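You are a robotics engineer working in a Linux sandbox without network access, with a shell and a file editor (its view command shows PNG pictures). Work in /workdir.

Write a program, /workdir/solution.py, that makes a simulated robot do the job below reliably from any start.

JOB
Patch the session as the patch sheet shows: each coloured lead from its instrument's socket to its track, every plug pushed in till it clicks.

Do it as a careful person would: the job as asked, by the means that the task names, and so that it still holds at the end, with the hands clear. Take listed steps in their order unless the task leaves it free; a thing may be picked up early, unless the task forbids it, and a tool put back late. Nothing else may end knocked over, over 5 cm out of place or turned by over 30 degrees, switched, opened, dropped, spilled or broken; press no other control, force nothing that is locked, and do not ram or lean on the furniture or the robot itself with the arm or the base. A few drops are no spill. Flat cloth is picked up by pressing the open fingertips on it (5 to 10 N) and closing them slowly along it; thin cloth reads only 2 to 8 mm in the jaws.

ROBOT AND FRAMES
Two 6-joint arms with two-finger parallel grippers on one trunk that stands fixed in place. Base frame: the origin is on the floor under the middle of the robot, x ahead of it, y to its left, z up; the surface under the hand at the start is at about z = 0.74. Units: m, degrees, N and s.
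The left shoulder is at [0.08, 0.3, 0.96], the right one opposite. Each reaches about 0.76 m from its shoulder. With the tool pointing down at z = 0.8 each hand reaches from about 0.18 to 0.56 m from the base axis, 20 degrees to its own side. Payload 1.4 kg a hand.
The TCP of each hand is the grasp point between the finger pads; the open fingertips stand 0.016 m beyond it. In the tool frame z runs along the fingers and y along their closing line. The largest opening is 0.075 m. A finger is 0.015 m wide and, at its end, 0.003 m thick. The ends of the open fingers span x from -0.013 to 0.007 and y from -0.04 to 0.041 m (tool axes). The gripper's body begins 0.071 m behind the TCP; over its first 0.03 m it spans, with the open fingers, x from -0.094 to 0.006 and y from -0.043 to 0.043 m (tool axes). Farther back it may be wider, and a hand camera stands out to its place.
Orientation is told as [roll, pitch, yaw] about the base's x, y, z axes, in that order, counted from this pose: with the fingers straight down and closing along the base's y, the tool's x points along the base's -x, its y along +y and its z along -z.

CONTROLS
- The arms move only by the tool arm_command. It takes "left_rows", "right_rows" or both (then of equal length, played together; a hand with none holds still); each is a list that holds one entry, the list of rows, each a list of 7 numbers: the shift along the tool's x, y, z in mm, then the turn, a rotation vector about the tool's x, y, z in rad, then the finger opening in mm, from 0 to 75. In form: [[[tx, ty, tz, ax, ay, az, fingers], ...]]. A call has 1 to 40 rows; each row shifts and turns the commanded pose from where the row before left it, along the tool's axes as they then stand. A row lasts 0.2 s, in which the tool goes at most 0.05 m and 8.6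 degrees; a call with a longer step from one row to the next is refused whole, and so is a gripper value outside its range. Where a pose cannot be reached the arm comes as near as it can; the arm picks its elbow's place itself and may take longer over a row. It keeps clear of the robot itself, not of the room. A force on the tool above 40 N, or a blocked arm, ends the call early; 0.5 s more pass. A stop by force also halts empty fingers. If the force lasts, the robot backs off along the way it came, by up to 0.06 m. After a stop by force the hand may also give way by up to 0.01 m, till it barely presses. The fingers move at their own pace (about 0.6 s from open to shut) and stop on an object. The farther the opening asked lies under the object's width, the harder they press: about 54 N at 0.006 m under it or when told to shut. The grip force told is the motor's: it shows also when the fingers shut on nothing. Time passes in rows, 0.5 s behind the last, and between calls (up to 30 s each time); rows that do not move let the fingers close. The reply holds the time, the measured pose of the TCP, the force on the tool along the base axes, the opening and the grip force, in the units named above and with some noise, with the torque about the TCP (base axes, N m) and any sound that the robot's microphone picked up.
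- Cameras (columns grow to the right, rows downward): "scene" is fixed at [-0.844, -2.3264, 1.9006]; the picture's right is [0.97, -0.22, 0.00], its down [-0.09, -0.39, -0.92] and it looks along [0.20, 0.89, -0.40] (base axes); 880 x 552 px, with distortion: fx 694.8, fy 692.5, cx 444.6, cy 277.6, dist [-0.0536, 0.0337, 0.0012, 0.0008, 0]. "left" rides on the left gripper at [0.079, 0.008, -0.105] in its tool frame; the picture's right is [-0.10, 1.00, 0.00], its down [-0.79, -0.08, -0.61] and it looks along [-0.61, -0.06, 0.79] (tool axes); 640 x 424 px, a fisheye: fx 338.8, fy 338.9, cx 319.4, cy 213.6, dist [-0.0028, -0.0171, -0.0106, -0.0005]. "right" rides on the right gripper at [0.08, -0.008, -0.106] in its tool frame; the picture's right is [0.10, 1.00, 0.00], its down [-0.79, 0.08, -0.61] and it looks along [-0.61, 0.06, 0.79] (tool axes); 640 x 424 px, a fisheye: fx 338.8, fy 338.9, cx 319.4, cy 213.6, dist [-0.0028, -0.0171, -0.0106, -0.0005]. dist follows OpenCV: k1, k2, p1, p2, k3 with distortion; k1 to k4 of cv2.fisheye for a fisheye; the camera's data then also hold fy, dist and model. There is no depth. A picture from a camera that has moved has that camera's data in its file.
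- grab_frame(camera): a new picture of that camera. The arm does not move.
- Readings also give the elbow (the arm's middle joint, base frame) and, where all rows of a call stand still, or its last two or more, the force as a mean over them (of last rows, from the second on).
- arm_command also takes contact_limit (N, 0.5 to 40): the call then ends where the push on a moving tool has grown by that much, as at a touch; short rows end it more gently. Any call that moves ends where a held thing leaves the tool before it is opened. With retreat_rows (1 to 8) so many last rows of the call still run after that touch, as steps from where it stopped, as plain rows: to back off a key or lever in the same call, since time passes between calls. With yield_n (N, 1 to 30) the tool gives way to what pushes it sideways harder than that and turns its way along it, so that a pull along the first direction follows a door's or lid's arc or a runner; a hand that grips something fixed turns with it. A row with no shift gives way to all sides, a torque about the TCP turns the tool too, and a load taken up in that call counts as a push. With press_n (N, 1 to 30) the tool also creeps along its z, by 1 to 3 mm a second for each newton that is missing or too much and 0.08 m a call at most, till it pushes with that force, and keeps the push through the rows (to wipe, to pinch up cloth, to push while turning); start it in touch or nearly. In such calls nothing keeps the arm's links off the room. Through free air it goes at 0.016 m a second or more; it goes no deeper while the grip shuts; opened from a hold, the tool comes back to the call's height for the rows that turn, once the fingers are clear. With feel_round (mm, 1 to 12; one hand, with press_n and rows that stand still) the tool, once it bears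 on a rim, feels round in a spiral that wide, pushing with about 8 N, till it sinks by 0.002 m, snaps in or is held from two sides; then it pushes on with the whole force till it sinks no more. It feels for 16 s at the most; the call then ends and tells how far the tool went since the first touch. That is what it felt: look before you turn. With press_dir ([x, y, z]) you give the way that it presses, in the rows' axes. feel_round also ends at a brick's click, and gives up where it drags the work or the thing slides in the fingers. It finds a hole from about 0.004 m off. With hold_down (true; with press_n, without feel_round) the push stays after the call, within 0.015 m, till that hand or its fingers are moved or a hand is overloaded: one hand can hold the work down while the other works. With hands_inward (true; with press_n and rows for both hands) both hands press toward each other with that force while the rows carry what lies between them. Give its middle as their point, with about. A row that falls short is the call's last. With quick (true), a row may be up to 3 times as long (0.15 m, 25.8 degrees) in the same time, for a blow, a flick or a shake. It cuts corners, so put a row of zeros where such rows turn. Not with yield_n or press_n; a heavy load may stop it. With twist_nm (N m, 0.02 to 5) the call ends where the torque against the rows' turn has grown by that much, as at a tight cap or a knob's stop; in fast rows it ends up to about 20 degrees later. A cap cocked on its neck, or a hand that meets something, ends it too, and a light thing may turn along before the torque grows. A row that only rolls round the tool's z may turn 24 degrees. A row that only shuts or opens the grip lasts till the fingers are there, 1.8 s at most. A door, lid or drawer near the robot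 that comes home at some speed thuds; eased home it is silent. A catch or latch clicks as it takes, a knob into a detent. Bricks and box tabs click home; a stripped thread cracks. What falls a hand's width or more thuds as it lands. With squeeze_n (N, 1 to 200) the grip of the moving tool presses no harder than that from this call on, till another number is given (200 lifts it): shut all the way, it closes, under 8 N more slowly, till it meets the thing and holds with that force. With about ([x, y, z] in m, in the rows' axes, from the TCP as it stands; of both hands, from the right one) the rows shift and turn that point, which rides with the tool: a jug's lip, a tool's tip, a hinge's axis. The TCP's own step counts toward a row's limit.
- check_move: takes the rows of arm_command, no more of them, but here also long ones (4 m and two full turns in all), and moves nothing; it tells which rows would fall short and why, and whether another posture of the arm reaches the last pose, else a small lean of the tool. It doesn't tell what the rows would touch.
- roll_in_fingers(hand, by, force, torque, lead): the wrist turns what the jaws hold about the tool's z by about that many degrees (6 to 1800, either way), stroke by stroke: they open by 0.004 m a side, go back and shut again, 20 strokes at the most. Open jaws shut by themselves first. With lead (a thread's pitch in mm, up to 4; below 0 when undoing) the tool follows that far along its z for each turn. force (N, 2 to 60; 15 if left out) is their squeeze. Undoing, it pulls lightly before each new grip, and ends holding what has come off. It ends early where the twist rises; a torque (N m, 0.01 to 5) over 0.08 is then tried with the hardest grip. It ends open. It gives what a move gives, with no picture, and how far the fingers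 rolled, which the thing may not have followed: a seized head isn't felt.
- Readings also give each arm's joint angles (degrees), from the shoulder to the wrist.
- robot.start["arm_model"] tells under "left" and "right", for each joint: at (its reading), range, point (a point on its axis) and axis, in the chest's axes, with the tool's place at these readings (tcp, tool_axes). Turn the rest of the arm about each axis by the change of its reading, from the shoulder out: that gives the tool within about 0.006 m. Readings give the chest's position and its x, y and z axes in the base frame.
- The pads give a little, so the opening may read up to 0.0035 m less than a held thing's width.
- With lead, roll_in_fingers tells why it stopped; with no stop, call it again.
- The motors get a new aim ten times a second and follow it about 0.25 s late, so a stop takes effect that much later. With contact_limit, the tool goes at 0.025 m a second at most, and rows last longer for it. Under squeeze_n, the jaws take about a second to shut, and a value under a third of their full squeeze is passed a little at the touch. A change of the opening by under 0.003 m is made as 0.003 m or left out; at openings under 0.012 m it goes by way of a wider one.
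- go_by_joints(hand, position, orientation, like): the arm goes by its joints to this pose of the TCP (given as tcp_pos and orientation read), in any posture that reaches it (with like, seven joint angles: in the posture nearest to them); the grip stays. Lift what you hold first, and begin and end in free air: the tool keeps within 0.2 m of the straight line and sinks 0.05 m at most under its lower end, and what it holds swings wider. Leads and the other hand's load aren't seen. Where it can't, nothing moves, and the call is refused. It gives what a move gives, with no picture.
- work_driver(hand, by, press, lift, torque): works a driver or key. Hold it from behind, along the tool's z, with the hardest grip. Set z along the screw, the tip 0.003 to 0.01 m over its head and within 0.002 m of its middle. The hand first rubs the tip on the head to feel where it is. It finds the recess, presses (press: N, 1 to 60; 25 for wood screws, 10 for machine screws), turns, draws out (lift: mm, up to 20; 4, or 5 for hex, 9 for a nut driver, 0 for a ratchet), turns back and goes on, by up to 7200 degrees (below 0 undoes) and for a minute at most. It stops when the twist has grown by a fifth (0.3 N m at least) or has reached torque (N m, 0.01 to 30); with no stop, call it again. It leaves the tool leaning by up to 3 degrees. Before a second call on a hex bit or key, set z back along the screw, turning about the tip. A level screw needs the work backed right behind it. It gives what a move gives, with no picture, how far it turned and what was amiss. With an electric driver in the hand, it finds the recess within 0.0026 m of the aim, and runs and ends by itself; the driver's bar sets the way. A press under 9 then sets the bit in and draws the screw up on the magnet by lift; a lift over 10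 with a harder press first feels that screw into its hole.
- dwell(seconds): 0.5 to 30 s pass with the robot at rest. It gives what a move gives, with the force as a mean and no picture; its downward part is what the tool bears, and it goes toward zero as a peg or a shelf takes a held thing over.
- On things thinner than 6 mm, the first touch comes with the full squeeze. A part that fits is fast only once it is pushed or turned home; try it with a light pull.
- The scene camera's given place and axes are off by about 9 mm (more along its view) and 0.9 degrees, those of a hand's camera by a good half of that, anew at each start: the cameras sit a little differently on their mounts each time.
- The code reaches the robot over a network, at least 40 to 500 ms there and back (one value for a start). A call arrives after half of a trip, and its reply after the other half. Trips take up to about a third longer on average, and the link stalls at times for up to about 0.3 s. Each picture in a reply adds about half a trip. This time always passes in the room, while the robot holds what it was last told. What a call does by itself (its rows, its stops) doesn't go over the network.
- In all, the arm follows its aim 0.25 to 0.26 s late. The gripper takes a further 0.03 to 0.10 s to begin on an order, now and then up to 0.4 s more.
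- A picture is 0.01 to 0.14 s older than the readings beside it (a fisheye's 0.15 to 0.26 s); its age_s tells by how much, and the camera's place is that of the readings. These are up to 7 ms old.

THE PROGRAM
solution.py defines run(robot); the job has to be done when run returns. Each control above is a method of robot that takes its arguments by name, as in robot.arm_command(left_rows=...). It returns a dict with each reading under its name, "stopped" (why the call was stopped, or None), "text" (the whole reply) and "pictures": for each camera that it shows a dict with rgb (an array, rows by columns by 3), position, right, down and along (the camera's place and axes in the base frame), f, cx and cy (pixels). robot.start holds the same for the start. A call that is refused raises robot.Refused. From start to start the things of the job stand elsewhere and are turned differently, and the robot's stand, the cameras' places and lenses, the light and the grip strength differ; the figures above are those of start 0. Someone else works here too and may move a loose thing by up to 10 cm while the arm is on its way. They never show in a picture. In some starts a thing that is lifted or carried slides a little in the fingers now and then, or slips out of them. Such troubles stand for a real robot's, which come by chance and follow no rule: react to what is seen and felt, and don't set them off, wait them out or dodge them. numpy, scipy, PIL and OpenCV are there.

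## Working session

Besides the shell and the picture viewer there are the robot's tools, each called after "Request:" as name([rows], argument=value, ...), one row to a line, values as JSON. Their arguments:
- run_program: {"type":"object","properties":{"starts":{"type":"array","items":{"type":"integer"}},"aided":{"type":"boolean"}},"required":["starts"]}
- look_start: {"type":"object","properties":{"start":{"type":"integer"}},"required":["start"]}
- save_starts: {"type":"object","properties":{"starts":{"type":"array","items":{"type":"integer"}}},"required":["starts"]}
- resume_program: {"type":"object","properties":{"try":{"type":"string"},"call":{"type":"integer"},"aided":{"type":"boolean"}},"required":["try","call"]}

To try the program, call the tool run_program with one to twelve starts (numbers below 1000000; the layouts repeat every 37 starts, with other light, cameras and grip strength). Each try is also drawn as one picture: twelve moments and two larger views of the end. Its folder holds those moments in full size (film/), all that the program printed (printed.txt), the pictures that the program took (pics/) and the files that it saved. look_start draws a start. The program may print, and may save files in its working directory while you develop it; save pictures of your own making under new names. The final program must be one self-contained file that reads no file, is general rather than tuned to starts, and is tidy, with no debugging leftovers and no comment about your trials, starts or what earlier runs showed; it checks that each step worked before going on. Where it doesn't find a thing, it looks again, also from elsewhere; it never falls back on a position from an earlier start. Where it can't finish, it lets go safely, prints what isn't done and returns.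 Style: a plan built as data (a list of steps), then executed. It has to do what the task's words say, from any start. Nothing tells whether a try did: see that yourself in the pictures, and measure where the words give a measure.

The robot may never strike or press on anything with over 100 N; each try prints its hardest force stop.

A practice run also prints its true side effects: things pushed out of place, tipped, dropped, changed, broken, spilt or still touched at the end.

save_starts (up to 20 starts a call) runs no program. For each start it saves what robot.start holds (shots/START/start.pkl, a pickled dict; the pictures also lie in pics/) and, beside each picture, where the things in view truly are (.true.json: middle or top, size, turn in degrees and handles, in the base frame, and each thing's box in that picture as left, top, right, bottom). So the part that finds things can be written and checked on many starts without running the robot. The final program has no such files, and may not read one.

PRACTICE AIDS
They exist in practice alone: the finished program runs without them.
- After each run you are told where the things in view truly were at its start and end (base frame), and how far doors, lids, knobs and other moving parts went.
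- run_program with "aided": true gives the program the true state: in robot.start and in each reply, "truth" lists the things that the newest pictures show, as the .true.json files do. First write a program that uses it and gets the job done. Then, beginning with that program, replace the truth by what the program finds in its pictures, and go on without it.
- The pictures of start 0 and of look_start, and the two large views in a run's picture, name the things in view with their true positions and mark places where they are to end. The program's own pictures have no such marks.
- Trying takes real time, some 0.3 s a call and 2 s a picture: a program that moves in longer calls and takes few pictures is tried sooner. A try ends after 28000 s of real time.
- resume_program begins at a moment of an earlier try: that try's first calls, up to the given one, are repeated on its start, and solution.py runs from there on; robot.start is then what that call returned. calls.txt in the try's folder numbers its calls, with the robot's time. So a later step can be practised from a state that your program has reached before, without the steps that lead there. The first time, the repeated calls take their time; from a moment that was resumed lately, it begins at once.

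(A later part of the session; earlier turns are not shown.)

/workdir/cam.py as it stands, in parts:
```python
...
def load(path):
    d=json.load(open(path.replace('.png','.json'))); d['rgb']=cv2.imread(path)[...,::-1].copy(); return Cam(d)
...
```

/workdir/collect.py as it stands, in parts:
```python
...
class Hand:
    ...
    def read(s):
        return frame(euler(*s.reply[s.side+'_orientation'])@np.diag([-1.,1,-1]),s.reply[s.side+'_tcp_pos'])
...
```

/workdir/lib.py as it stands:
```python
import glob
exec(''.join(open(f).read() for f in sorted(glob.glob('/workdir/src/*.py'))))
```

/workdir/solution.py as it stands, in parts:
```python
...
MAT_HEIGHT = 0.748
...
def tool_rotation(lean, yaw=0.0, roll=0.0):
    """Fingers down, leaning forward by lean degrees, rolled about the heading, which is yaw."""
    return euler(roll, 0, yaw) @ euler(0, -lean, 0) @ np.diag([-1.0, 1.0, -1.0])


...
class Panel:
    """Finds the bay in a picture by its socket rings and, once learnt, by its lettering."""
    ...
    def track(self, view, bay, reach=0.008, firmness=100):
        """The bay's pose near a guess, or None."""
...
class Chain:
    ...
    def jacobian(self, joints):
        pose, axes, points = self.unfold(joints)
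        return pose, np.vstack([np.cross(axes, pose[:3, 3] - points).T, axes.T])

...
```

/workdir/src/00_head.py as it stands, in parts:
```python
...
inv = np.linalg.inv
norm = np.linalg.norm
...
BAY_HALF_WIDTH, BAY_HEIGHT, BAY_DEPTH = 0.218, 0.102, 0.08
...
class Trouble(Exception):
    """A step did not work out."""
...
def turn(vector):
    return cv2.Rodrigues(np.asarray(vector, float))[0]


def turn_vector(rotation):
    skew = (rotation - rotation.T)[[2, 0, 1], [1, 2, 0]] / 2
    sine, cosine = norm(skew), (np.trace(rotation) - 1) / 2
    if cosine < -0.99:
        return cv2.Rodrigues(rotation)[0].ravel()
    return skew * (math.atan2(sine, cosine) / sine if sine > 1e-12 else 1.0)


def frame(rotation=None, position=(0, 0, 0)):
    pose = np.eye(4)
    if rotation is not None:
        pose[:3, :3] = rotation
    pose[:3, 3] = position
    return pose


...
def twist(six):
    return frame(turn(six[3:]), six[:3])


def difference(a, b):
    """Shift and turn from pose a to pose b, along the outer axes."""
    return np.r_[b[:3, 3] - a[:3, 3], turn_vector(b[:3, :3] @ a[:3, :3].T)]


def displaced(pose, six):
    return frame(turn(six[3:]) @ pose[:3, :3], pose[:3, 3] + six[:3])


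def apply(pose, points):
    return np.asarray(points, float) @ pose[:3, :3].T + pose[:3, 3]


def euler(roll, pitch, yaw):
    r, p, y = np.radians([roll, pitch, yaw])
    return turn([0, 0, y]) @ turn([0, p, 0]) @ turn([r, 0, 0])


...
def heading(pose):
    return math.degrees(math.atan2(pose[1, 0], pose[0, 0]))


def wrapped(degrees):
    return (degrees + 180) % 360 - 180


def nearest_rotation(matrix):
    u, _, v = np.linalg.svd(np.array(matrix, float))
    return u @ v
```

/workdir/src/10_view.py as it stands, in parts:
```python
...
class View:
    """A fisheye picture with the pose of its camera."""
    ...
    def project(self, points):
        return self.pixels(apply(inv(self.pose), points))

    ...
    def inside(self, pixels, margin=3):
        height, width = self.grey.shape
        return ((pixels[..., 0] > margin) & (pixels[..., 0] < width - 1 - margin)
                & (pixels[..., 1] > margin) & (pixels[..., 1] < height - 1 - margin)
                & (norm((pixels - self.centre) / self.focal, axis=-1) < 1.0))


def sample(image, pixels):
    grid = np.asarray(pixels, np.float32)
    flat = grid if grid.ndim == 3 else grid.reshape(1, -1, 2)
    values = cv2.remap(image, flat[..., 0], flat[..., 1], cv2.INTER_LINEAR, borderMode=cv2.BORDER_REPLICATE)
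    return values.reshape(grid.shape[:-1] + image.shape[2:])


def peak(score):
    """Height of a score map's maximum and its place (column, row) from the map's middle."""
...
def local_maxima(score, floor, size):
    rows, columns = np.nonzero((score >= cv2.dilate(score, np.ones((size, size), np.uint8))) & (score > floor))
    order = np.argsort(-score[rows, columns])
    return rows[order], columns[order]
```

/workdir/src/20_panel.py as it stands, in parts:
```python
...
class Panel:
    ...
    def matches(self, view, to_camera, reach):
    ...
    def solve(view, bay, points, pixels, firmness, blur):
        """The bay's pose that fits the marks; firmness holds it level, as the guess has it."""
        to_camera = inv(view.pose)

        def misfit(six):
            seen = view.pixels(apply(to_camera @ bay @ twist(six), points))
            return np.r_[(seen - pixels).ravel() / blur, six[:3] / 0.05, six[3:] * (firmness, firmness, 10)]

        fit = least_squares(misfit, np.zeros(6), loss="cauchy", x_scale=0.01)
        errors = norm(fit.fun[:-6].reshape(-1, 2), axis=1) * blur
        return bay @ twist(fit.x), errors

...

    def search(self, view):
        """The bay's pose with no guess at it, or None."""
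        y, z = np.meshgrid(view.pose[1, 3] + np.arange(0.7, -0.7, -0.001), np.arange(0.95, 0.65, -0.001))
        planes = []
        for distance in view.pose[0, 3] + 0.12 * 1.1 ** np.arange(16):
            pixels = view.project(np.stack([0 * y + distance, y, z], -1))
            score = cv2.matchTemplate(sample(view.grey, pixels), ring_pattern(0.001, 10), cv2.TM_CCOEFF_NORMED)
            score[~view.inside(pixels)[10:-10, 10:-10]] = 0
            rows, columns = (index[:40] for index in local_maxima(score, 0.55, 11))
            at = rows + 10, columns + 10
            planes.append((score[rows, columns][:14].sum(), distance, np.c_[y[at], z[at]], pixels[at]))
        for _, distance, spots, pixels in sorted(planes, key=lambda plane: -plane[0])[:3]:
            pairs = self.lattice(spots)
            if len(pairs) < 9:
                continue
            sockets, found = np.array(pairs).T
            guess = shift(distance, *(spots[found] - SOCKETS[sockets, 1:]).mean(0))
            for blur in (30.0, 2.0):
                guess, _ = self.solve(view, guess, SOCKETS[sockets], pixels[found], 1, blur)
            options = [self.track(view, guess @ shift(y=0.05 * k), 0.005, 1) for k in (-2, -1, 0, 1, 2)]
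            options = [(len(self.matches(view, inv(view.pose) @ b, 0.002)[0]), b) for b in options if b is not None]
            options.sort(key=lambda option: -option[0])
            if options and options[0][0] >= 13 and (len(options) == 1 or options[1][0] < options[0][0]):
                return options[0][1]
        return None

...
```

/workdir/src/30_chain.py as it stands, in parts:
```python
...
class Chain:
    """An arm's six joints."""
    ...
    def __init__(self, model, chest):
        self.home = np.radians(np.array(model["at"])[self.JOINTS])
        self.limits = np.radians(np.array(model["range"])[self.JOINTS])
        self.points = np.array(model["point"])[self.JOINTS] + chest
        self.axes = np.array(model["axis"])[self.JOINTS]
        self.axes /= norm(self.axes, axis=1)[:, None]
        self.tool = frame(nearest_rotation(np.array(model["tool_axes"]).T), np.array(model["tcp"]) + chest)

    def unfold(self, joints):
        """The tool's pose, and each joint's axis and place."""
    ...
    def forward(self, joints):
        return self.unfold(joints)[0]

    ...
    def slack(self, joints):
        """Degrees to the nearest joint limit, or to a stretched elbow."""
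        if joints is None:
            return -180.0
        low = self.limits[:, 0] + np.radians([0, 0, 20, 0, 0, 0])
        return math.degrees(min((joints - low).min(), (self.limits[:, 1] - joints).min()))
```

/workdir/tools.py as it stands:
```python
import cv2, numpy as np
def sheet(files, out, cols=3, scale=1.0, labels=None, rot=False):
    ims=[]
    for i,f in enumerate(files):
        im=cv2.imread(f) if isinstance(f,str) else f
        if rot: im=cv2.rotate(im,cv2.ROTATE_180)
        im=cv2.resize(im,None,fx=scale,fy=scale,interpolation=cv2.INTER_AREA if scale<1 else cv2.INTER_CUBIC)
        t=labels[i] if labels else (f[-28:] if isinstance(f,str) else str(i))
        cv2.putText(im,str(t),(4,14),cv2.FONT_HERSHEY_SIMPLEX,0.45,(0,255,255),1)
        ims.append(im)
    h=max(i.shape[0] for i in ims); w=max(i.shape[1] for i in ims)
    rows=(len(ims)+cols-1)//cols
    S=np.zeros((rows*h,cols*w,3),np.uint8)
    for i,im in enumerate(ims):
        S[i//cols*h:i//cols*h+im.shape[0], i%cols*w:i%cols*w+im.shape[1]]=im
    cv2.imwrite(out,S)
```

View /workdir/tmp/a.png

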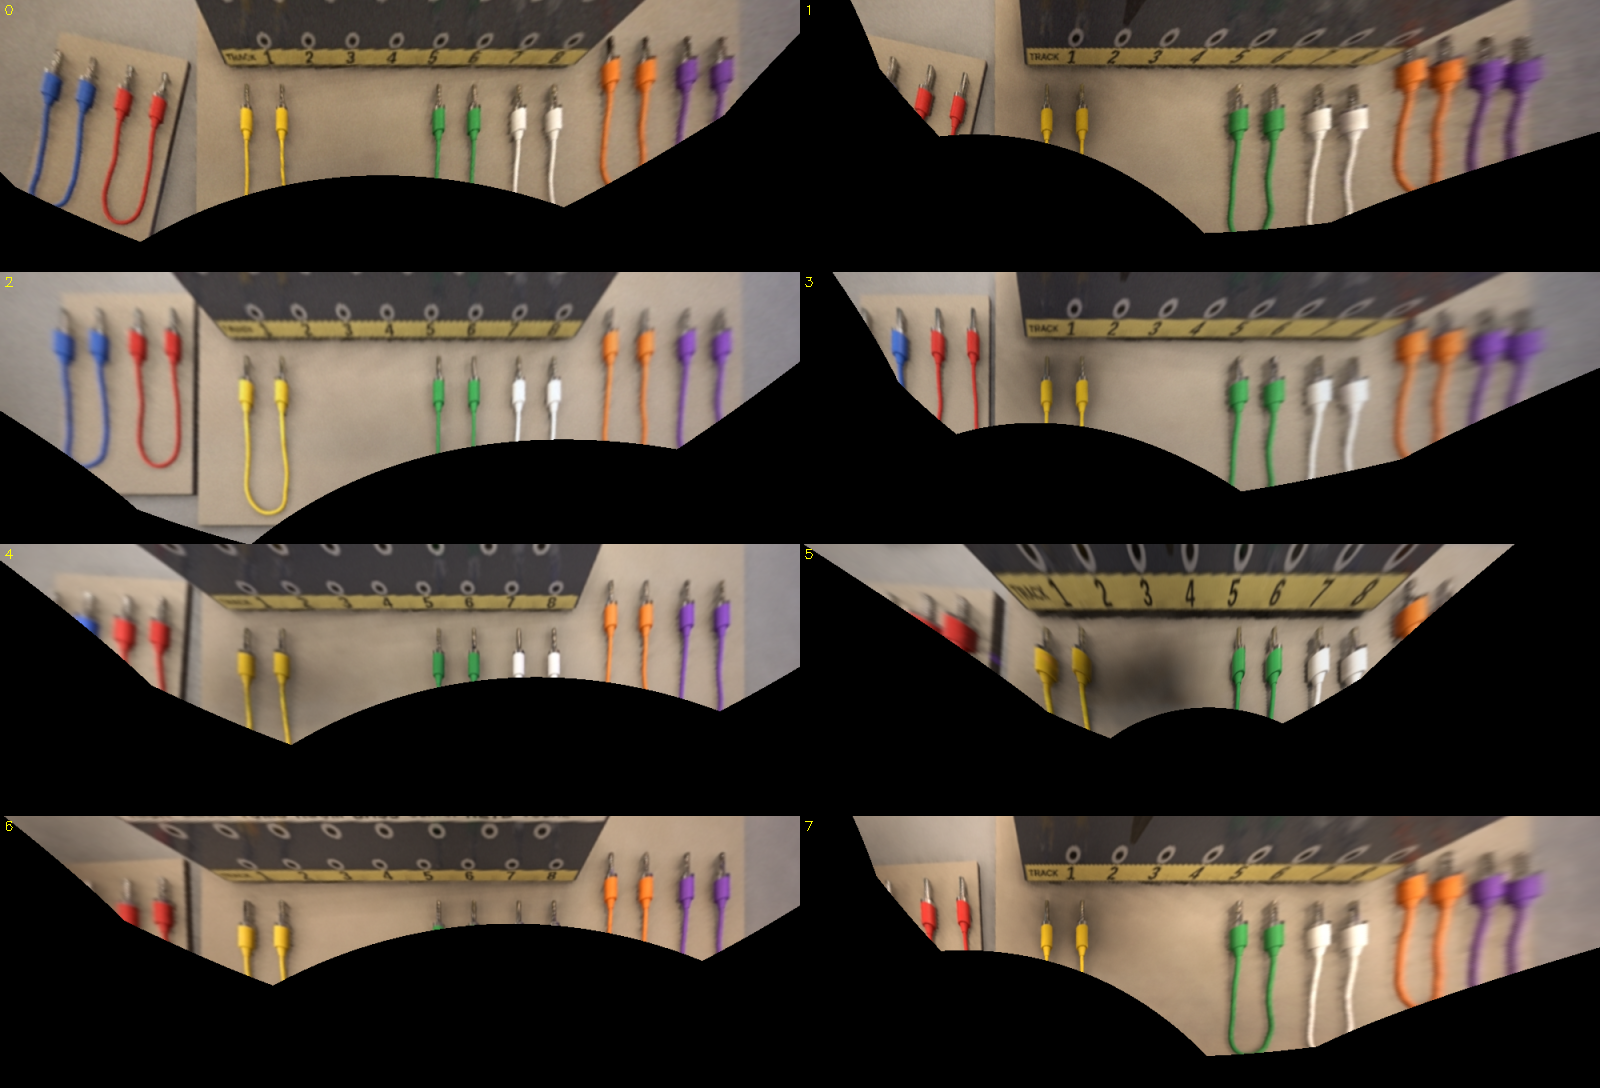

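```bash
cd /workdir && cat > src/25_plugs.py <<'E'


# ---------------------------------------------------------------- plugs
# A plug's pose has its origin in the middle of the barrel and its x toward the tip.

BARREL_RADIUS, BARREL_HALF, TIP, TAIL, SHAFT = 0.0067, 0.013, 0.047, 0.023, 0.029
TINTS = {"red": (0.80, -0.46, -0.34), "orange": (0.45, 0.06, -0.51), "yellow": (0.38, 0.35, -0.73),
         "green": (-0.46, 0.47, -0.01), "blue": (-0.70, -0.08, 0.78), "purple": (-0.06, -0.44, 0.50),
         "white": (-0.08, 0.0, 0.08)}


def ramp(value, low, high):
    return np.clip((value - low) / (high - low), 0, 1)


def likeness(rgb, mat, colour):
    """How much each pixel has of a lead's colour (0 to 1), judged against the mat's colour."""
    ratio = np.log((cv2.GaussianBlur(rgb.astype(np.float32), (0, 0), 0.6) + 10) / (np.float32(mat) + 10))
    light = ratio.mean(2)
    tint = ratio - light[..., None]
    strength = norm(tint, axis=2) + 1e-6
    wanted = np.float32(TINTS[colour])
    along = tint @ wanted / norm(wanted)
    if colour == "white":
        around = cv2.medianBlur(np.uint8(np.clip(light * 60 + 180, 0, 255)), 91).astype(np.float32) / 60 - 3
        return ramp(along, 0.01, 0.09) * ramp(strength, 0.45, 0.3) * ramp(light - around, -0.15, 0.15)
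    spread = 0.965 if colour in ("yellow", "orange") else 0.9
    return ramp(along / norm(wanted), 0.1, 0.7) * ramp(along / strength, spread - 0.04, spread + 0.015)


def directions(yaw, pitch):
    return np.stack([np.cos(yaw) * np.cos(pitch), np.sin(yaw) * np.cos(pitch), -np.sin(pitch)], -1)


def outline_score(view, image, places, axes, margin):
    """For each plug (place, axis): colour just inside its outline less colour just outside it."""
    sight = places - view.pose[:3, 3]
    side = np.cross(axes, sight)
    side /= norm(side, axis=1)[:, None]
    over = np.cross(axes, side) * np.where((sight * axes).sum(1) > 0, 1, -1)[:, None]
    sight /= norm(sight, axis=1)[:, None]
    lengthwise = np.cross(sight, side)
    r, h = BARREL_RADIUS, BARREL_HALF
    # Each point: along the axis, sideways, over; then its outward direction: sideways, lengthwise.
    edge = [(t, s * r, 0, s, 0) for t in np.linspace(-h + 0.002, h - 0.002, 6) for s in (1, -1)]
    edge += [(t, s * w, 0, s, 0) for t, w in ((-0.019, 0.0034), (-0.023, 0.0026)) for s in (1, -1)]
    edge += [(h, r * math.sin(a), r * math.cos(a), 0, 1) for a in (-0.8, -0.5, -0.2, 0.2, 0.5, 0.8)]
    edge += [(-h, r * math.sin(a), -r * math.cos(a), 0.5 * a, -0.9) for a in (-1.0, 1.0)]
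    edge = np.array(edge)
    points = places[:, None] + np.einsum("kj,njd->nkd", edge[:, :3], np.stack([axes, side, over], 1))
    outward = np.einsum("kj,njd->nkd", edge[:, 3:], np.stack([side, lengthwise], 1)) * margin
    pixels = view.project(np.concatenate([points - outward, points + outward], 1))
    values = sample(image, pixels) * view.inside(pixels)
    inner, outer = np.split(values, 2, axis=1)
    return (inner - outer).mean(1) * view.inside(pixels).all(1)


def fit_plug(sights, guess, spread):
    """The (x, y, z, yaw, pitch) near a guess whose outline suits the pictures best, and how well."""
    random = np.random.default_rng(0)
    middle, shape = np.array(guess, float), np.diag(spread)
    for margin in (0.002, 0.002, 0.0015, 0.0015, 0.0012, 0.001, 0.001, 0.001, 0.001):
        tries = middle + random.standard_normal((300, 5)) @ shape
        axes = directions(tries[:, 3], tries[:, 4])
        scores = np.mean([outline_score(v, image, tries[:, :3], axes, margin) for v, image in sights], 0)
        drift = (((tries - guess) / np.maximum(spread, 1e-9)) ** 2).sum(1)
        best = np.argsort(0.003 * drift - scores)[:30]
        shape = np.linalg.qr((tries[best] - middle) / math.sqrt(len(best)), mode="r")
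        middle = tries[best].mean(0)
    return middle, scores[best].mean()


def plug_pose(fit):
    return frame(turn([0, 0, fit[3]]) @ turn([0, fit[4], 0]), fit[:3])


def lying_plugs(view, image, height=BARREL_RADIUS):
    """The plugs of one colour that lie in a picture, as (score, pose), the likeliest first."""
    thickness = cv2.distanceTransform(np.uint8(image > 0.45), cv2.DIST_L2, 5)
    rows, columns = local_maxima(cv2.GaussianBlur(thickness, (0, 0), 1.5), 2.0, 9)
    rays = view.rays(np.c_[columns, rows]) @ view.pose[:3, :3].T
    ranges = (height - view.pose[2, 3]) / np.minimum(rays[:, 2], -1e-3)
    radii = thickness[rows, columns] * ranges / view.focal[0]
    places = (view.pose[:3, 3] + rays * ranges[:, None])[(ranges < 0.5) & (radii > 0.004) & (radii < 0.012)]
    yaw, slide = (a.ravel() for a in np.meshgrid(np.radians(np.arange(0, 360, 10)), np.linspace(-0.012, 0.012, 7)))
    axes, found = directions(yaw, 0 * yaw), []
    for place in places[:30]:
        tries = place + axes * slide[:, None]
        scores = outline_score(view, image, tries, axes, 0.002)
        for sense in (1, -1):
            best = np.argmax(scores * (sense * np.cos(yaw - yaw[scores.argmax()]) > 0))
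            if scores[best] > 0.3:
                fit, score = fit_plug([(view, image)], [*tries[best], yaw[best], 0], [0.003, 0.003, 0, 0.15, 0])
                found.append((score, plug_pose(fit)))
    plugs = []
    for score, pose in sorted(found, key=lambda item: -item[0]):
        if score > 0.4 and all(norm(pose[:3, 3] - other[:3, 3]) > 0.012 for _, other in plugs):
            plugs.append((score, pose))
    return plugs
E
cat > a9.py <<'E'
from lib import *
import pickle,time
from tools import sheet
np.set_printoptions(precision=1,suppress=True,linewidth=200)
out=pickle.load(open('tmp/cal.pkl','rb'))
LAY=dict(yellow=(-0.06,0.148),green=(-0.06,-0.048),white=(-0.06,-0.144),orange=(0,-0.263),purple=(0,-0.358))
TR=[(k,np.array([x-0.012,y+d,0.0067])) for k,(x,y) in LAY.items() for d in (0,0.044 if k=='yellow' else -0.044)]
res={k:[] for k in TINTS}; t=time.time(); n=0; ims=[]
for (s,side),(start,B,L) in out.items():
    if side!='right' or len(L)<5: continue
    v=View(L[0]['e']['pic']); v.pose=L[0]['C']
    mat=np.median(sample(v.rgb,v.project([[-0.04,y,0] for y in np.arange(0,0.1,0.01)])),0)
    for l in L:
        if l['n']<10: continue
        v=View(l['e']['pic']); v.pose=l['C']
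        for k in TINTS:
            im=likeness(v.rgb,mat,k); n+=1
            if l is L[2] and k in('white','yellow','orange'): ims.append(cv2.cvtColor(np.uint8(im*255),cv2.COLOR_GRAY2BGR))
            for sc,p in lying_plugs(v,im):
                if k in LAY:
                    d=min((p[:3,3]-q for c,q in TR if c==k),key=norm)
                    res[k].append([sc,*(d[:2]*1000),heading(p),norm(p[:3,3]-v.pose[:3,3]),s,*p[:2,3]*1000])
                else: res[k].append([sc,0,0,heading(p),norm(p[:3,3]-v.pose[:3,3]),s,*p[:2,3]*1000])
print((time.time()-t)/n)
for k,r in res.items():
    r=np.array(r); ok=(np.hypot(r[:,1],r[:,2])<6)&(abs(r[:,3])<25)
    print(k,ok.sum(),'score%',np.percentile(r[ok,0]*100,[5,50,95]),'mean',r[ok,1:4].mean(0),'std',r[ok,1:4].std(0),'bad',(~ok).sum())
    for b in r[~ok][:6]: print('      ',b[0].round(2),b[1:4],b[4].round(2),b[5:])
sheet(ims[:12],'tmp/a.png',cols=3,scale=0.7,rot=True)
E
python3 a9.py
```

```text
0.14072949199353235
red 45 score% [47.8 59.9 79.5] mean [ 0.   0.  -1.1] std [0.  0.  6.8] bad 3
       0.51 [  0.    0.  168.4] 0.24 [  1.  -58.3 302.3]
       0.47 [  0.    0.  169.6] 0.27 [  1.  -46.9 345.7]
       0.46 [  0.    0.  172.4] 0.29 [ 13.  -54.  337.8]
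orange 68 score% [56.7 66.6 83.1] mean [-1.2  1.3  0.2] std [0.5 0.5 2.8] bad 11
       0.42 [  1.    0.8 176.6] 0.25 [   3.   -11.  -262.2]
       0.43 [-62.  454.   -4.5] 0.18 [  3. -74. 191.]
       0.42 [  1.1   1.3 164.5] 0.35 [   5.   -10.9 -261.7]
       0.45 [-61.2 453.5  -2.5] 0.25 [  5.  -73.2 190.5]
       0.44 [-61.1 453.   -0.1] 0.45 [ 29.  -73.1 190. ]
       0.46 [-60.7 454.1  -1.4] 0.21 [ 29.  -72.7 191.1]
yellow 101 score% [46.4 67.9 87.4] mean [-0.6 -0.6 -0.2] std [0.4 0.9 2.9] bad 0
green 89 score% [69.  86.2 94.8] mean [-0.5  0.2 -0.1] std [0.3 0.3 0.7] bad 7
       0.55 [  -0.3    0.3 -179.5] 0.28 [  1.  -72.3 -91.7]
       0.49 [  1.6   0.2 180. ] 0.27 [  1.  -70.4 -47.8]
       0.55 [ -0.5   0.9 178.3] 0.24 [  1.  -72.5 -47.1]
       0.49 [  0.8   1.2 176. ] 0.28 [  1.  -71.2 -90.8]
       0.51 [ -1.    0.1 179.6] 0.33 [  5.  -73.  -91.9]
       0.56 [ -0.2   0.2 178.9] 0.28 [  5.  -72.2 -47.8]
blue 10 score% [42.9 45.9 57.6] mean [ 0.   0.  -0.3] std [0. 0. 5.] bad 0
purple 26 score% [50.  56.7 71.3] mean [-0.3  0.5 -1.6] std [0.4 0.3 3.1] bad 0
white 55 score% [61.7 70.8 81.3] mean [ 0.5 -4.4 -0.3] std [0.6 0.5 0.7] bad 65
       0.42 [ 219.1  242.8 -167.8] 0.43 [  1.  147.1  98.8]
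       0.42 [221.3  -9.2 -24.5] 0.46 [   1.   149.3 -153.2]
       0.41 [222.8 -49.2 -28. ] 0.49 [   1.   150.8 -237.2]
       0.49 [  3.2  -4.  178.4] 0.22 [   1.   -68.8 -148. ]
       0.4 [ 112.9   80.4 -113.9] 0.32 [  1.   40.9 -63.6]
       0.55 [142.3  -7.9 143.7] 0.29 [   1.    70.3 -151.9]
```

View /workdir/tmp/a.png

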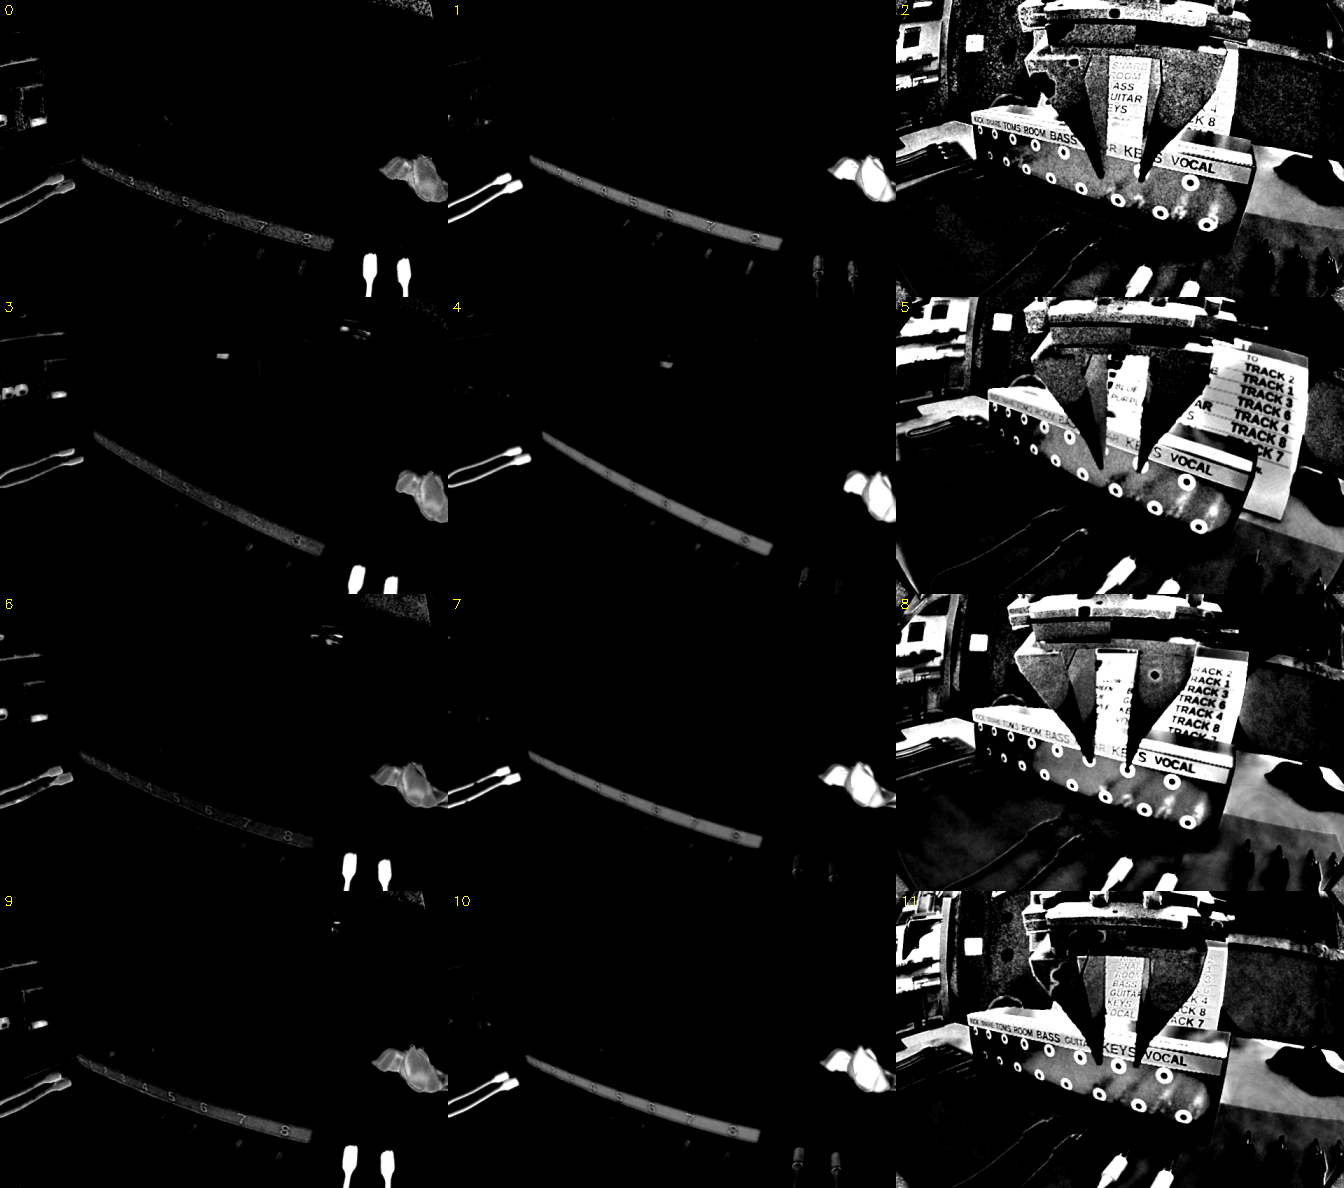

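```bash
cd /workdir && cat > a10.py <<'E'
from lib import *
import pickle,time
np.set_printoptions(precision=2,suppress=True,linewidth=200)
out=pickle.load(open('tmp/cal.pkl','rb'))
res={k:[] for k in TINTS}; mats=[]
for (s,side),(start,B,L) in out.items():
    if len(L)<2: continue
    v=View(L[0]['e']['pic']); v.pose=L[0]['C']
    mat=np.median(sample(v.rgb,v.project([[-0.04,y,0] for y in np.arange(0,0.1,0.01)])),0)
    def tint(c):
        r=(c+8)/(mat+8); r=r/r.mean(-1,keepdims=True)
        a=(2*r[...,0]-r[...,1]-r[...,2])/6**.5; b=(r[...,1]-r[...,2])/2**.5
        return np.stack([np.degrees(np.arctan2(b,a)),np.hypot(a,b),a,b],-1)
    for l in L:
        if l['n']<10: continue
        v=View(l['e']['pic']); v.pose=l['C']
        p=v.project(np.array([[x,y,0] for y in np.arange(-0.02,0.12,0.02) for x in (-0.03,-0.06,-0.1)])); p=p[v.inside(p)&(p[:,1]<140)]
        if len(p): mats+=list(tint(sample(cv2.blur(v.rgb,(5,5)),p).astype(float)))
        for k in TINTS:
            for sc,p in lying_plugs(v,likeness(v.rgb,mat,k)):
                if p[0,3]>0.01 or (k=='orange' and p[1,3]>0) or (k=='white' and (p[0,3]>-0.05 or not -0.2<p[1,3]<-0.13)): continue
                c=sample(v.rgb,v.project(apply(p,[[x,y,0.002] for x in (-0.006,0,0.006) for y in (-0.003,0,0.003)]))).mean(0)
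                res[k].append(tint(c))
res['mat']=mats
for k,r in res.items():
    r=np.array(r); print(k,len(r),'hue',np.percentile(r[:,0]%360,[0,3,50,97,100]),'sat',np.percentile(r[:,1],[0,3,50,97,100]), *([np.percentile(r[:,2:],[1,10,50,90,99],axis=0).T] if k in('white','mat') else []))
E
python3 a10.py
```

```text
red 63 hue [  0.07 307.06 359.16 359.69 359.91] sat [0.67 0.72 0.9  0.98 0.99]
orange 70 hue [26.59 26.91 28.6  32.14 32.33] sat [0.55 0.56 0.7  0.86 0.91]
yellow 124 hue [46.43 48.64 52.94 62.47 65.26] sat [0.45 0.56 0.76 0.83 0.84]
green 125 hue [139.08 140.07 141.28 146.5  149.41] sat [0.54 0.57 0.63 0.67 0.67]
blue 13 hue [223.85 223.87 224.63 226.19 226.22] sat [0.73 0.73 0.79 0.81 0.82]
purple 26 hue [256.87 257.07 258.16 258.93 259.41] sat [0.64 0.64 0.68 0.7  0.7 ]
white 90 hue [210.52 211.39 216.86 221.56 222.79] sat [0.13 0.13 0.17 0.23 0.24] [[-0.19 -0.16 -0.13 -0.11 -0.1 ]
 [-0.14 -0.12 -0.1  -0.08 -0.08]]
mat 1258 hue [  0.    15.75 144.66 331.36 358.93] sat [0.   0.   0.01 0.04 0.07] [[-0.02 -0.01 -0.    0.02  0.05]
 [-0.01 -0.01  0.    0.01  0.03]]
```

```bash
cd /workdir && python3 - <<'E'
s=open('src/25_plugs.py').read()
a=s.index('TINTS = '); b=s.index('def directions')
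s=s[:a]+'''# Against the mat's colour: the lowest and highest hue, and the usual strength.
TINTS = {"red": (-20, 14, 0.9), "orange": (15, 39, 0.7), "yellow": (41, 76, 0.75), "green": (120, 162, 0.63),
         "blue": (205, 241, 0.78), "purple": (242, 280, 0.67), "white": (180, 255, 0.17)}


def ramp(value, low, high):
    return np.clip((value - low) / (high - low), 0, 1)


def tint(rgb, mat):
    """Hue, colour strength and lightness against the mat's colour."""
    red, green, blue = np.moveaxis((rgb + np.float32(8)) / (np.float32(mat) + 8), -1, 0)
    light = (red + green + blue) / 3
    a, b = (2 * red - green - blue) / 2.45, (green - blue) / 1.414
    return np.degrees(np.arctan2(b, a)), np.hypot(a, b) / light, light


def likeness(rgb, mat, colour):
    """How much each pixel has of a lead's colour; about 1 on the lead itself."""
    hue, strength, light = tint(cv2.GaussianBlur(rgb.astype(np.float32), (0, 0), 0.6), mat)
    low, high, usual = TINTS[colour]
    suits = ramp((high - low) / 2 - np.abs(wrapped(hue - (low + high) / 2)), -4, 4)
    if colour == "white":
        around = cv2.medianBlur(np.uint8(np.clip(light * 120, 1, 255)), 91) / np.float32(120)
        suits = suits * ramp(strength, 0.42, 0.3) * ramp(light / around, 0.7, 1.05)
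    return (suits * np.minimum(strength / usual, 1.2) * ramp(light, 0.03, 0.12)).astype(np.float32)


'''+s[b:]
a=s.index('def lying_plugs')
s=s[:a]+'''def behind_bay(view, places):
    """Whether the bay hides these places from the camera, or stands on them."""
    eye, ends = apply(inv(view.bay), view.pose[:3, 3]), apply(inv(view.bay), places)
    path = eye + (ends[:, None] - eye) * np.linspace(0, 1, 40)[:, None]
    return ((path[..., 0] > -0.004) & (np.abs(path[..., 1]) < BAY_HALF_WIDTH + 0.003)).any(1)


def lying_plugs(view, image, height=BARREL_RADIUS):
    """The plugs of one colour that lie in a picture, as (score, pose), the likeliest first."""
    thickness = cv2.distanceTransform(np.uint8(image > 0.5), cv2.DIST_L2, 5)
    rows, columns = local_maxima(cv2.GaussianBlur(thickness, (0, 0), 1.5), 2.0, 9)
    rays = view.rays(np.c_[columns, rows]) @ view.pose[:3, :3].T
    ranges = (height - view.pose[2, 3]) / np.minimum(rays[:, 2], -1e-3)
    radii = thickness[rows, columns] * ranges / view.focal[0]
    places = view.pose[:3, 3] + rays * ranges[:, None]
    places = places[(ranges < 0.45) & (radii > 0.004) & (radii < 0.012) & ~behind_bay(view, places)]
    yaw, slide = (a.ravel() for a in np.meshgrid(np.radians(np.arange(0, 360, 10)), np.linspace(-0.012, 0.012, 7)))
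    axes, found = directions(yaw, 0 * yaw), []
    for place in places[:30]:
        tries = place + axes * slide[:, None]
        scores = outline_score(view, image, tries, axes, 0.002)
        for sense in (1, -1):
            best = np.argmax(scores * (sense * np.cos(yaw - yaw[scores.argmax()]) > 0))
            if scores[best] > 0.25:
                fit, score = fit_plug([(view, image)], [*tries[best], yaw[best], 0], [0.003, 0.003, 0, 0.15, 0])
                found.append((score, plug_pose(fit)))
    plugs = []
    for score, pose in sorted(found, key=lambda item: -item[0]):
        whole = view.inside(view.project(apply(pose, [[0.028, 0, 0], [-0.028, 0, 0]]))).all()
        if score > 0.35 and whole and all(norm(pose[:3, 3] - other[:3, 3]) > 0.012 for _, other in plugs):
            plugs.append((score, pose))
    return plugs
'''
open('src/25_plugs.py','w').write(s)
s=open('a9.py').read().replace("-0.144","-0.148").replace("        v=View(l['e']['pic']); v.pose=l['C']","        v=View(l['e']['pic']); v.pose=l['C']; v.bay=np.eye(4)").replace("r[~ok][:6]","r[~ok][:4]")
open('a9.py','w').write(s)
E
python3 a9.py
```

```text
0.07098435547392247
red 35 score% [41.9 52.  70.8] mean [ 0.   0.  -1.7] std [0.  0.  6.7] bad 1
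       0.41 [   0.     0.  -174.4] 0.29 [ 10.  -45.3 339.6]
orange 61 score% [44.4 60.2 76.5] mean [-0.8  0.8 -0.7] std [0.5 0.4 2.2] bad 0
yellow 89 score% [36.9 52.2 72.4] mean [-0.3 -0.3  0.4] std [0.4 0.7 1.9] bad 0
green 85 score% [51.9 71.1 82.9] mean [-0.6  0.2 -0.1] std [0.2 0.3 0.8] bad 0
blue 2 score% [49.3 50.4 51.4] mean [0.  0.  1.5] std [0.  0.  0.5] bad 0
purple 17 score% [41.4 47.4 53.2] mean [-0.1  0.4 -2.3] std [0.6 0.4 3.9] bad 0
white 58 score% [40.5 52.4 64.8] mean [ 0.2 -0.5 -0.5] std [0.5 0.7 1. ] bad 0
```

```bash
cd /workdir && cat > src/40_hand.py <<'E'


class Hand:
    """An arm with its gripper and camera. Its poses are in the frame that the bay had at first."""

    STIFFNESS = np.array([150.0, 170.0, 170.0, 14.0, 15.0, 15.0])
    FLAW_SIZES = np.r_[0.05, 0.05, 0.003, 0.05, [0.005] * 3, [0.011] * 3, 0.01, 0.01, 0.04, 0.04, 0.08]

    def __init__(self, robot, side):
        self.robot, self.side = robot, side
        self.chain = Chain(robot.start["arm_model"][side], np.array(robot.start["chest position"]))
        self.joints = self.chain.home
        self.take(robot.start)
        self.aim, self.opening = self.read, 75.0
        self.stand = np.eye(4)
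        self.flaws = np.zeros(15)  # of the stand (4), the camera's mount (6) and the joints' zeros (5)
        self.mounts, self.sightings, self.fingertips = [], [], []
        self.mat = None
        self.note_fingers(View(robot.start["pictures"][side]))

    def take(self, reply):
        self.reply, name = reply, self.side + "_"
        self.read = frame(euler(*reply[name + "orientation"]) @ np.diag([-1.0, 1.0, -1.0]), reply[name + "tcp_pos"])
        told = np.radians(np.array(reply[name + "joint angles"])[Chain.JOINTS])
        solved = self.chain.solve(self.read, told)
        self.joints = told if solved is None else solved
        self.width = reply[name + "grip_width"]
        self.load = np.r_[reply[name + "wrist_force"], reply[name + "torque"]]

    # What the readings truly mean

    def slip(self, joints, flaws):
        """How far the links lie from where the motors are read."""
        pose, axes, points = self.chain.unfold(joints)
        weight = np.cross(pose[:3, 3] - 0.12 * pose[:3, 2] - points, (0, 0, -1.0))
        return np.r_[0, flaws[10:]] + 0.03 * (weight * axes).sum(1)

    def footing(self, flaws):
        return frame(turn([0, 0, flaws[3]]), flaws[:3]) @ self.stand

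    def truly(self, joints, flaws=None):
        flaws = self.flaws if flaws is None else flaws
        return self.footing(flaws) @ self.chain.forward(joints + self.slip(joints, flaws))

    def joints_for(self, pose, near=None):
        joints = self.chain.solve(inv(self.footing(self.flaws)) @ pose, self.chain.easy if near is None else near)
        return None if joints is None else joints - self.slip(joints, self.flaws)

    def reaches(self, pose, spare=4.0):
        return self.chain.slack(self.joints_for(pose)) > spare

    @property
    def pose(self):
        return self.truly(self.joints)

    @property
    def mount(self):
        return self.told_mount @ twist(self.flaws[4:10])

    def look(self):
        view = View(self.robot.grab_frame(camera=self.side)["pictures"][self.side])
        self.note_fingers(view)
        self.place(view)
        return view

    def view_joints(self, view):
        joints = self.chain.solve(view.read @ inv(self.told_mount), view.joints)
        return view.joints if joints is None else joints

    def place(self, view):
        view.tool = self.truly(self.view_joints(view))
        view.pose = view.tool @ self.mount

    def note_fingers(self, view):
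        """Notes where the camera is told to sit, and where it sees the tips of the open fingers."""
        view.joints = self.joints
        if len(self.mounts) < 9:
            self.mounts.append(inv(self.read) @ view.read)
            mean = np.mean(self.mounts, 0)
            self.told_mount = frame(nearest_rotation(mean[:3, :3]), mean[:3, 3])
        if self.width < 0.05:
            return
        light = np.log(view.rgb.max(2).astype(np.float32) + 20)
        u, v = np.meshgrid(*[np.arange(-14.0, 15.0)] * 2)
        for side in (1, -1):
            depth = np.minimum(np.minimum(v, 2.3 + 0.28 * v + side * u), 0.8 * (2.3 + 0.76 * v - side * u))
            wedge = cv2.GaussianBlur(np.clip(0.5 - depth, 0, 1).astype(np.float32), (0, 0), 1.0)
            point = np.array([0.0055, side * (self.width / 2 + 0.0015), 0.0132])
            guess = view.pixels(apply(inv(self.told_mount), point))
            cut = cv2.getRectSubPix(light, (121, 121), tuple(map(float, guess)))
            best, offset = peak(cv2.matchTemplate(cut, wedge, cv2.TM_CCOEFF_NORMED))
            if best > 0.92:
                self.fingertips.append((point, guess + offset))

    def calibrate(self):
        """Fits the arm's flaws to the pictures of the bay and the fingertips; gives each picture's misfit."""
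        views = self.sightings
        joints = [self.view_joints(view) for view in views]
        points, pixels = (np.array([tip[k] for tip in self.fingertips]) for k in (0, 1))

        def misfit(flaws):
            mount = self.told_mount @ twist(flaws[4:10])
            parts = [v.trust @ difference(v.surveyed, self.truly(q, flaws) @ mount) for v, q in zip(views, joints)]
            if len(points):
                parts.append((views[0].pixels(apply(inv(mount), points)) - pixels).ravel() / 0.8)
            return np.r_[np.concatenate(parts), flaws / self.FLAW_SIZES]

        fit = least_squares(misfit, self.flaws, x_scale=self.FLAW_SIZES, loss="soft_l1", f_scale=2.0, max_nfev=25)
        self.flaws = fit.x
        return norm(fit.fun[:6 * len(views)].reshape(-1, 6), axis=1)

    # Moving

    def play(self, aims, step=0.035, hold=0, **options):
        """Plays straight moves through poses given as the arm reads them; tells why it stopped, if it did."""
        path, last = [], self.aim
        for aim in aims:
            change = difference(last, aim)
            count = int(max(norm(change[:3]) / step, norm(change[3:]) / 0.12)) + 1
            path += [displaced(last, change * (k + 1) / count) for k in range(count)]
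            last = aim
        path += [last] * hold
        self.heard = ""
        for first in range(0, len(path), 40):
            rows = []
            for aim in path[first:first + 40]:
                row, self.aim = inv(self.aim) @ aim, aim
                rows.append([*map(float, row[:3, 3] * 1000), *map(float, turn_vector(row[:3, :3])), self.opening])
            reply = self.robot.arm_command(**{self.side + "_rows": [rows]}, **options)
            self.take(reply)
            self.heard += " ".join(line for line in reply["text"].splitlines() if "heard" in line)
            if reply["stopped"]:
                self.aim = self.read
                return reply["stopped"]
        return None

    def go(self, *poses, opening=None, **options):
        aims = []
        for pose in poses:
            joints = self.joints_for(pose)
            if self.chain.slack(joints) < 1:
                raise Trouble(f"the {self.side} arm does not reach that far")
            aims.append(self.chain.forward(joints))
        if opening is not None:
            self.opening = float(opening)
        return self.play(aims, **options)

    def fingers(self, opening, **options):
        self.opening = float(opening)
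        self.play([], hold=3, **options)
E
python3 - <<'E'
s=open('/workdir/src/30_chain.py').read()
s=s.replace('''        self.tool = frame(''','''        self.easy = np.radians([0, 20, 60, 50, 90, 0])
        self.tool = frame(''')
open('/workdir/src/30_chain.py','w').write(s)
s=open('/workdir/src/20_panel.py').read()
s=s.replace('''        errors = norm(fit.fun[:-6].reshape(-1, 2), axis=1) * blur
''','''        errors = norm(fit.fun[:-6].reshape(-1, 2), axis=1) * blur
''')
s=s.replace('''    def search(self, view):''','''    def survey(self, view, bay):
        """Gives a view its camera's pose as the bay shows it, and the weights that tell how sure that is."""
        view.surveyed = inv(bay) @ view.pose
        points, _ = self.matches(view, inv(view.surveyed), 0.002)
        seen = [view.pixels(apply(inv(displaced(view.surveyed, six)), points)).ravel()
                for six in np.vstack([np.zeros(6), np.eye(6) * 1e-5])]
        slopes = (np.array(seen[1:]) - seen[0]) / 1e-5 / 0.2
        doubt = inv(slopes @ slopes.T + np.eye(6)) + np.diag([0.0004] * 3 + [0.002] * 3) ** 2
        view.trust = np.linalg.cholesky(inv(doubt)).T

    def search(self, view):''')
open('/workdir/src/20_panel.py','w').write(s)
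E
python3 - <<'E'
import pickle,numpy as np
d=pickle.load(open('/workdir/runs/008_start3/out.pkl','rb'))
for side in ('right','left'):
    for e in d[side]: print(side,e['q'])
E
```

```text
right [18.6, -10.9, 0.0, 117.8, 49.3, 97.5, 16.7]
right [18.1, 3.4, 0.0, 117.5, 30.3, 98.7, 15.7]
right [-14.3, 6.7, 0.0, 125.0, 20.0, 69.0, -34.0]
right [-7.9, 16.7, 0.0, 132.6, -4.6, 73.0, 2.1]
right [39.6, 33.3, 0.0, 104.2, 20.1, 122.0, 28.0]
right [38.8, 31.4, 0.0, 87.7, 49.3, 112.6, 61.2]
right [16.9, 14.9, 0.0, 113.1, 37.6, 94.4, 16.4]
right [4.3, 9.1, 0.0, 135.6, -3.5, 65.8, -26.8]
right [14.0, 34.6, 0.0, 78.2, 76.9, 87.6, 13.6]
right [13.9, 34.5, 0.0, 78.3, 76.7, 87.5, 13.6]
right [-6.0, 18.8, 0.0, 127.8, 3.7, 87.0, -5.0]
right [-24.7, 48.4, 0.0, 56.2, 65.9, 85.9, -24.1]
right [-26.8, 36.5, 0.0, 99.3, 17.3, 77.1, -23.9]
right [-7.9, 27.0, 0.0, 78.2, 74.9, 89.8, -8.3]
left [42.0, 21.8, 0.0, 86.9, 46.7, 94.9, 11.2]
left [47.6, 33.3, 0.0, 88.3, 25.7, 102.7, 18.5]
left [46.2, 39.4, 0.0, 91.3, 17.1, 108.9, 43.7]
left [42.8, 38.8, 0.0, 77.9, 43.3, 87.5, -6.5]
left [38.1, 24.0, 0.0, 112.0, 8.8, 96.8, -7.0]
left [18.6, 49.7, 0.0, 49.3, 76.2, 91.7, 18.3]
left [22.8, 28.7, 0.0, 109.0, 14.7, 100.9, 19.9]
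```

```bash
cd /workdir && mkdir -p exp && cat > src/50_bench.py <<'E'


# ---------------------------------------------------------------- getting to know the workplace

class Bench:
    """Both hands, the bay, and what the cameras show of it."""

    SEARCH = {"right": [(0.31, -0.22, 0.97, 28, 0), (0.30, -0.10, 0.97, 35, 10), (0.33, -0.32, 0.95, 25, -10),
                        (0.40, -0.20, 0.98, 25, 0)]}
    SURVEY = {"right": [(-0.10, 0.0, 0.17, 30, 0, 0), (-0.09, 0.15, 0.13, 25, -25, 0), (-0.08, 0.12, 0.08, 36, 0, -15),
                        (-0.12, 0.0, 0.12, 15, 0, 0), (-0.09, -0.02, 0.10, 45, 40, 0), (-0.08, -0.10, 0.08, 36, 0, 15),
                        (-0.09, -0.15, 0.13, 35, 25, 0), (-0.08, -0.14, 0.09, 28, -15, -15),
                        (-0.12, 0.0, 0.14, -5, 0, 0)],
              "left": [(-0.12, 0.20, 0.19, 25, -30, 0), (-0.09, 0.15, 0.13, 35, -25, 0), (-0.08, 0.15, 0.09, 36, 0, -10),
                       (-0.10, 0.18, 0.12, 20, -50, 0), (-0.08, 0.23, 0.10, 35, -45, 15), (-0.10, 0.10, 0.10, 30, -20, -20),
                       (-0.13, 0.17, 0.13, 5, -15, 0)]}

    def __init__(self, robot):
        self.left, self.right = Hand(robot, "left"), Hand(robot, "right")
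        self.panel = Panel()
        self.bay = np.eye(4)

    def park(self, hand):
        sign = 1 if hand is self.left else -1
        rest = frame(tool_rotation(10), (0.30, sign * 0.48, 1.02))
        hand.play([frame(hand.aim[:3, :3], (*hand.aim[:2, 3], max(hand.aim[2, 3], 0.98))), rest])

    def find_bay(self):
        hand = self.right
        for x, y, z, lean, yaw in self.SEARCH["right"]:
            hand.play([frame(tool_rotation(lean, yaw), (x, y, z))])
            view = hand.look()
            bay = self.panel.search(view)
            if bay is not None:
                level = frame(turn([0, 0, math.radians(heading(bay))]), (*bay[:2, 3], MAT_HEIGHT))
                self.left.stand = self.right.stand = inv(level)
                self.sight(hand, view, bay)
                return
        raise Trouble("the patch bay is not in sight")

    def sight(self, hand, view, bay):
        self.panel.survey(view, bay)
        hand.sightings.append(view)
        return hand.calibrate()

    def survey(self, hand):
        """Looks at the bay from many sides, to learn how far the readings are from the truth."""
        for x, y, z, lean, yaw, roll in self.SURVEY[hand.side]:
            pose = frame(tool_rotation(lean, yaw, roll), (x, y, z))
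            if not hand.reaches(pose):
                continue
            hand.go(pose, opening=75 if lean < 20 else 40, hold=1)
            view = hand.look()
            bay = self.panel.track(view, self.bay, 0.014, 1) if hand.sightings else None
            if bay is None:
                view.pose = view.read
                bay = self.panel.search(view)
            if bay is not None:
                misfits = self.sight(hand, view, bay)
        print(hand.side, misfits.round(1), (hand.flaws / hand.FLAW_SIZES).round(1), len(hand.fingertips))
        for view in hand.sightings:
            hand.place(view)
            view.bay = self.bay
        x, y = np.meshgrid(np.arange(-0.12, -0.02, 0.01), np.arange(-0.2, 0.2, 0.01))
        colours = []
        for view in hand.sightings:
            pixels = view.project(np.stack([x, y, 0 * x], -1))
            colours += list(sample(view.rgb, pixels)[view.inside(pixels)])
        colours = np.array(colours, float)
        hand.mat = np.median(colours[colours.sum(1) > np.median(colours.sum(1))], 0)
E
cat > build.sh <<'E'
#!/bin/bash
cd /workdir; cat src/*.py $@ > solution.py; python3 -m py_compile solution.py
E
chmod +x build.sh
cat > exp/e1.py <<'E'

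import pickle
np.set_printoptions(precision=2,suppress=True,linewidth=200)
def run(robot):
    B=Bench(robot); R=B.right; B.park(B.left); B.find_bay(); B.survey(R)
    log=[]
    for pose in (frame(tool_rotation(36),(-0.07,-0.1,0.07)),frame(tool_rotation(30),(-0.07,0.12,0.09))):
        R.go(pose,hold=1); q=R.joints_for(pose); F=R.chain.forward
        def rep(tag):
            J=R.chain.jacobian(R.joints)[1]; d=difference(pose,R.pose)
            print(tag,'dq',np.degrees(R.joints-q),'tau',J.T@R.load,'e',(d[:3]*1000).round(1),np.degrees(d[3:]).round(1))
        A=np.radians([1.5,1.5,1.5,4,4,4])
        for sg in (1,-1):
            R.play([F(q-sg*A),F(q)],step=0.01,hold=1); rep('from%+d'%-sg)
        for amp,per in ((1.0,1),(1.0,2),(2,1)):
            R.play([F(q-A),F(q)],step=0.01,hold=1)
            a=np.radians([0.4,0.4,0.4,1,1,1])*amp
            R.play([F(q+a*(1-k/10)*(-1)**k) for k in range(10) for _ in range(per)]+[F(q)],hold=1); rep('dith %.1f %d'%(amp,per))
    B.park(R); B.survey(B.left)
    pickle.dump(B.right.sightings[0].rgb,open('o.pkl','wb'))
E
./build.sh exp/e1.py
```

```text
(no output)
```

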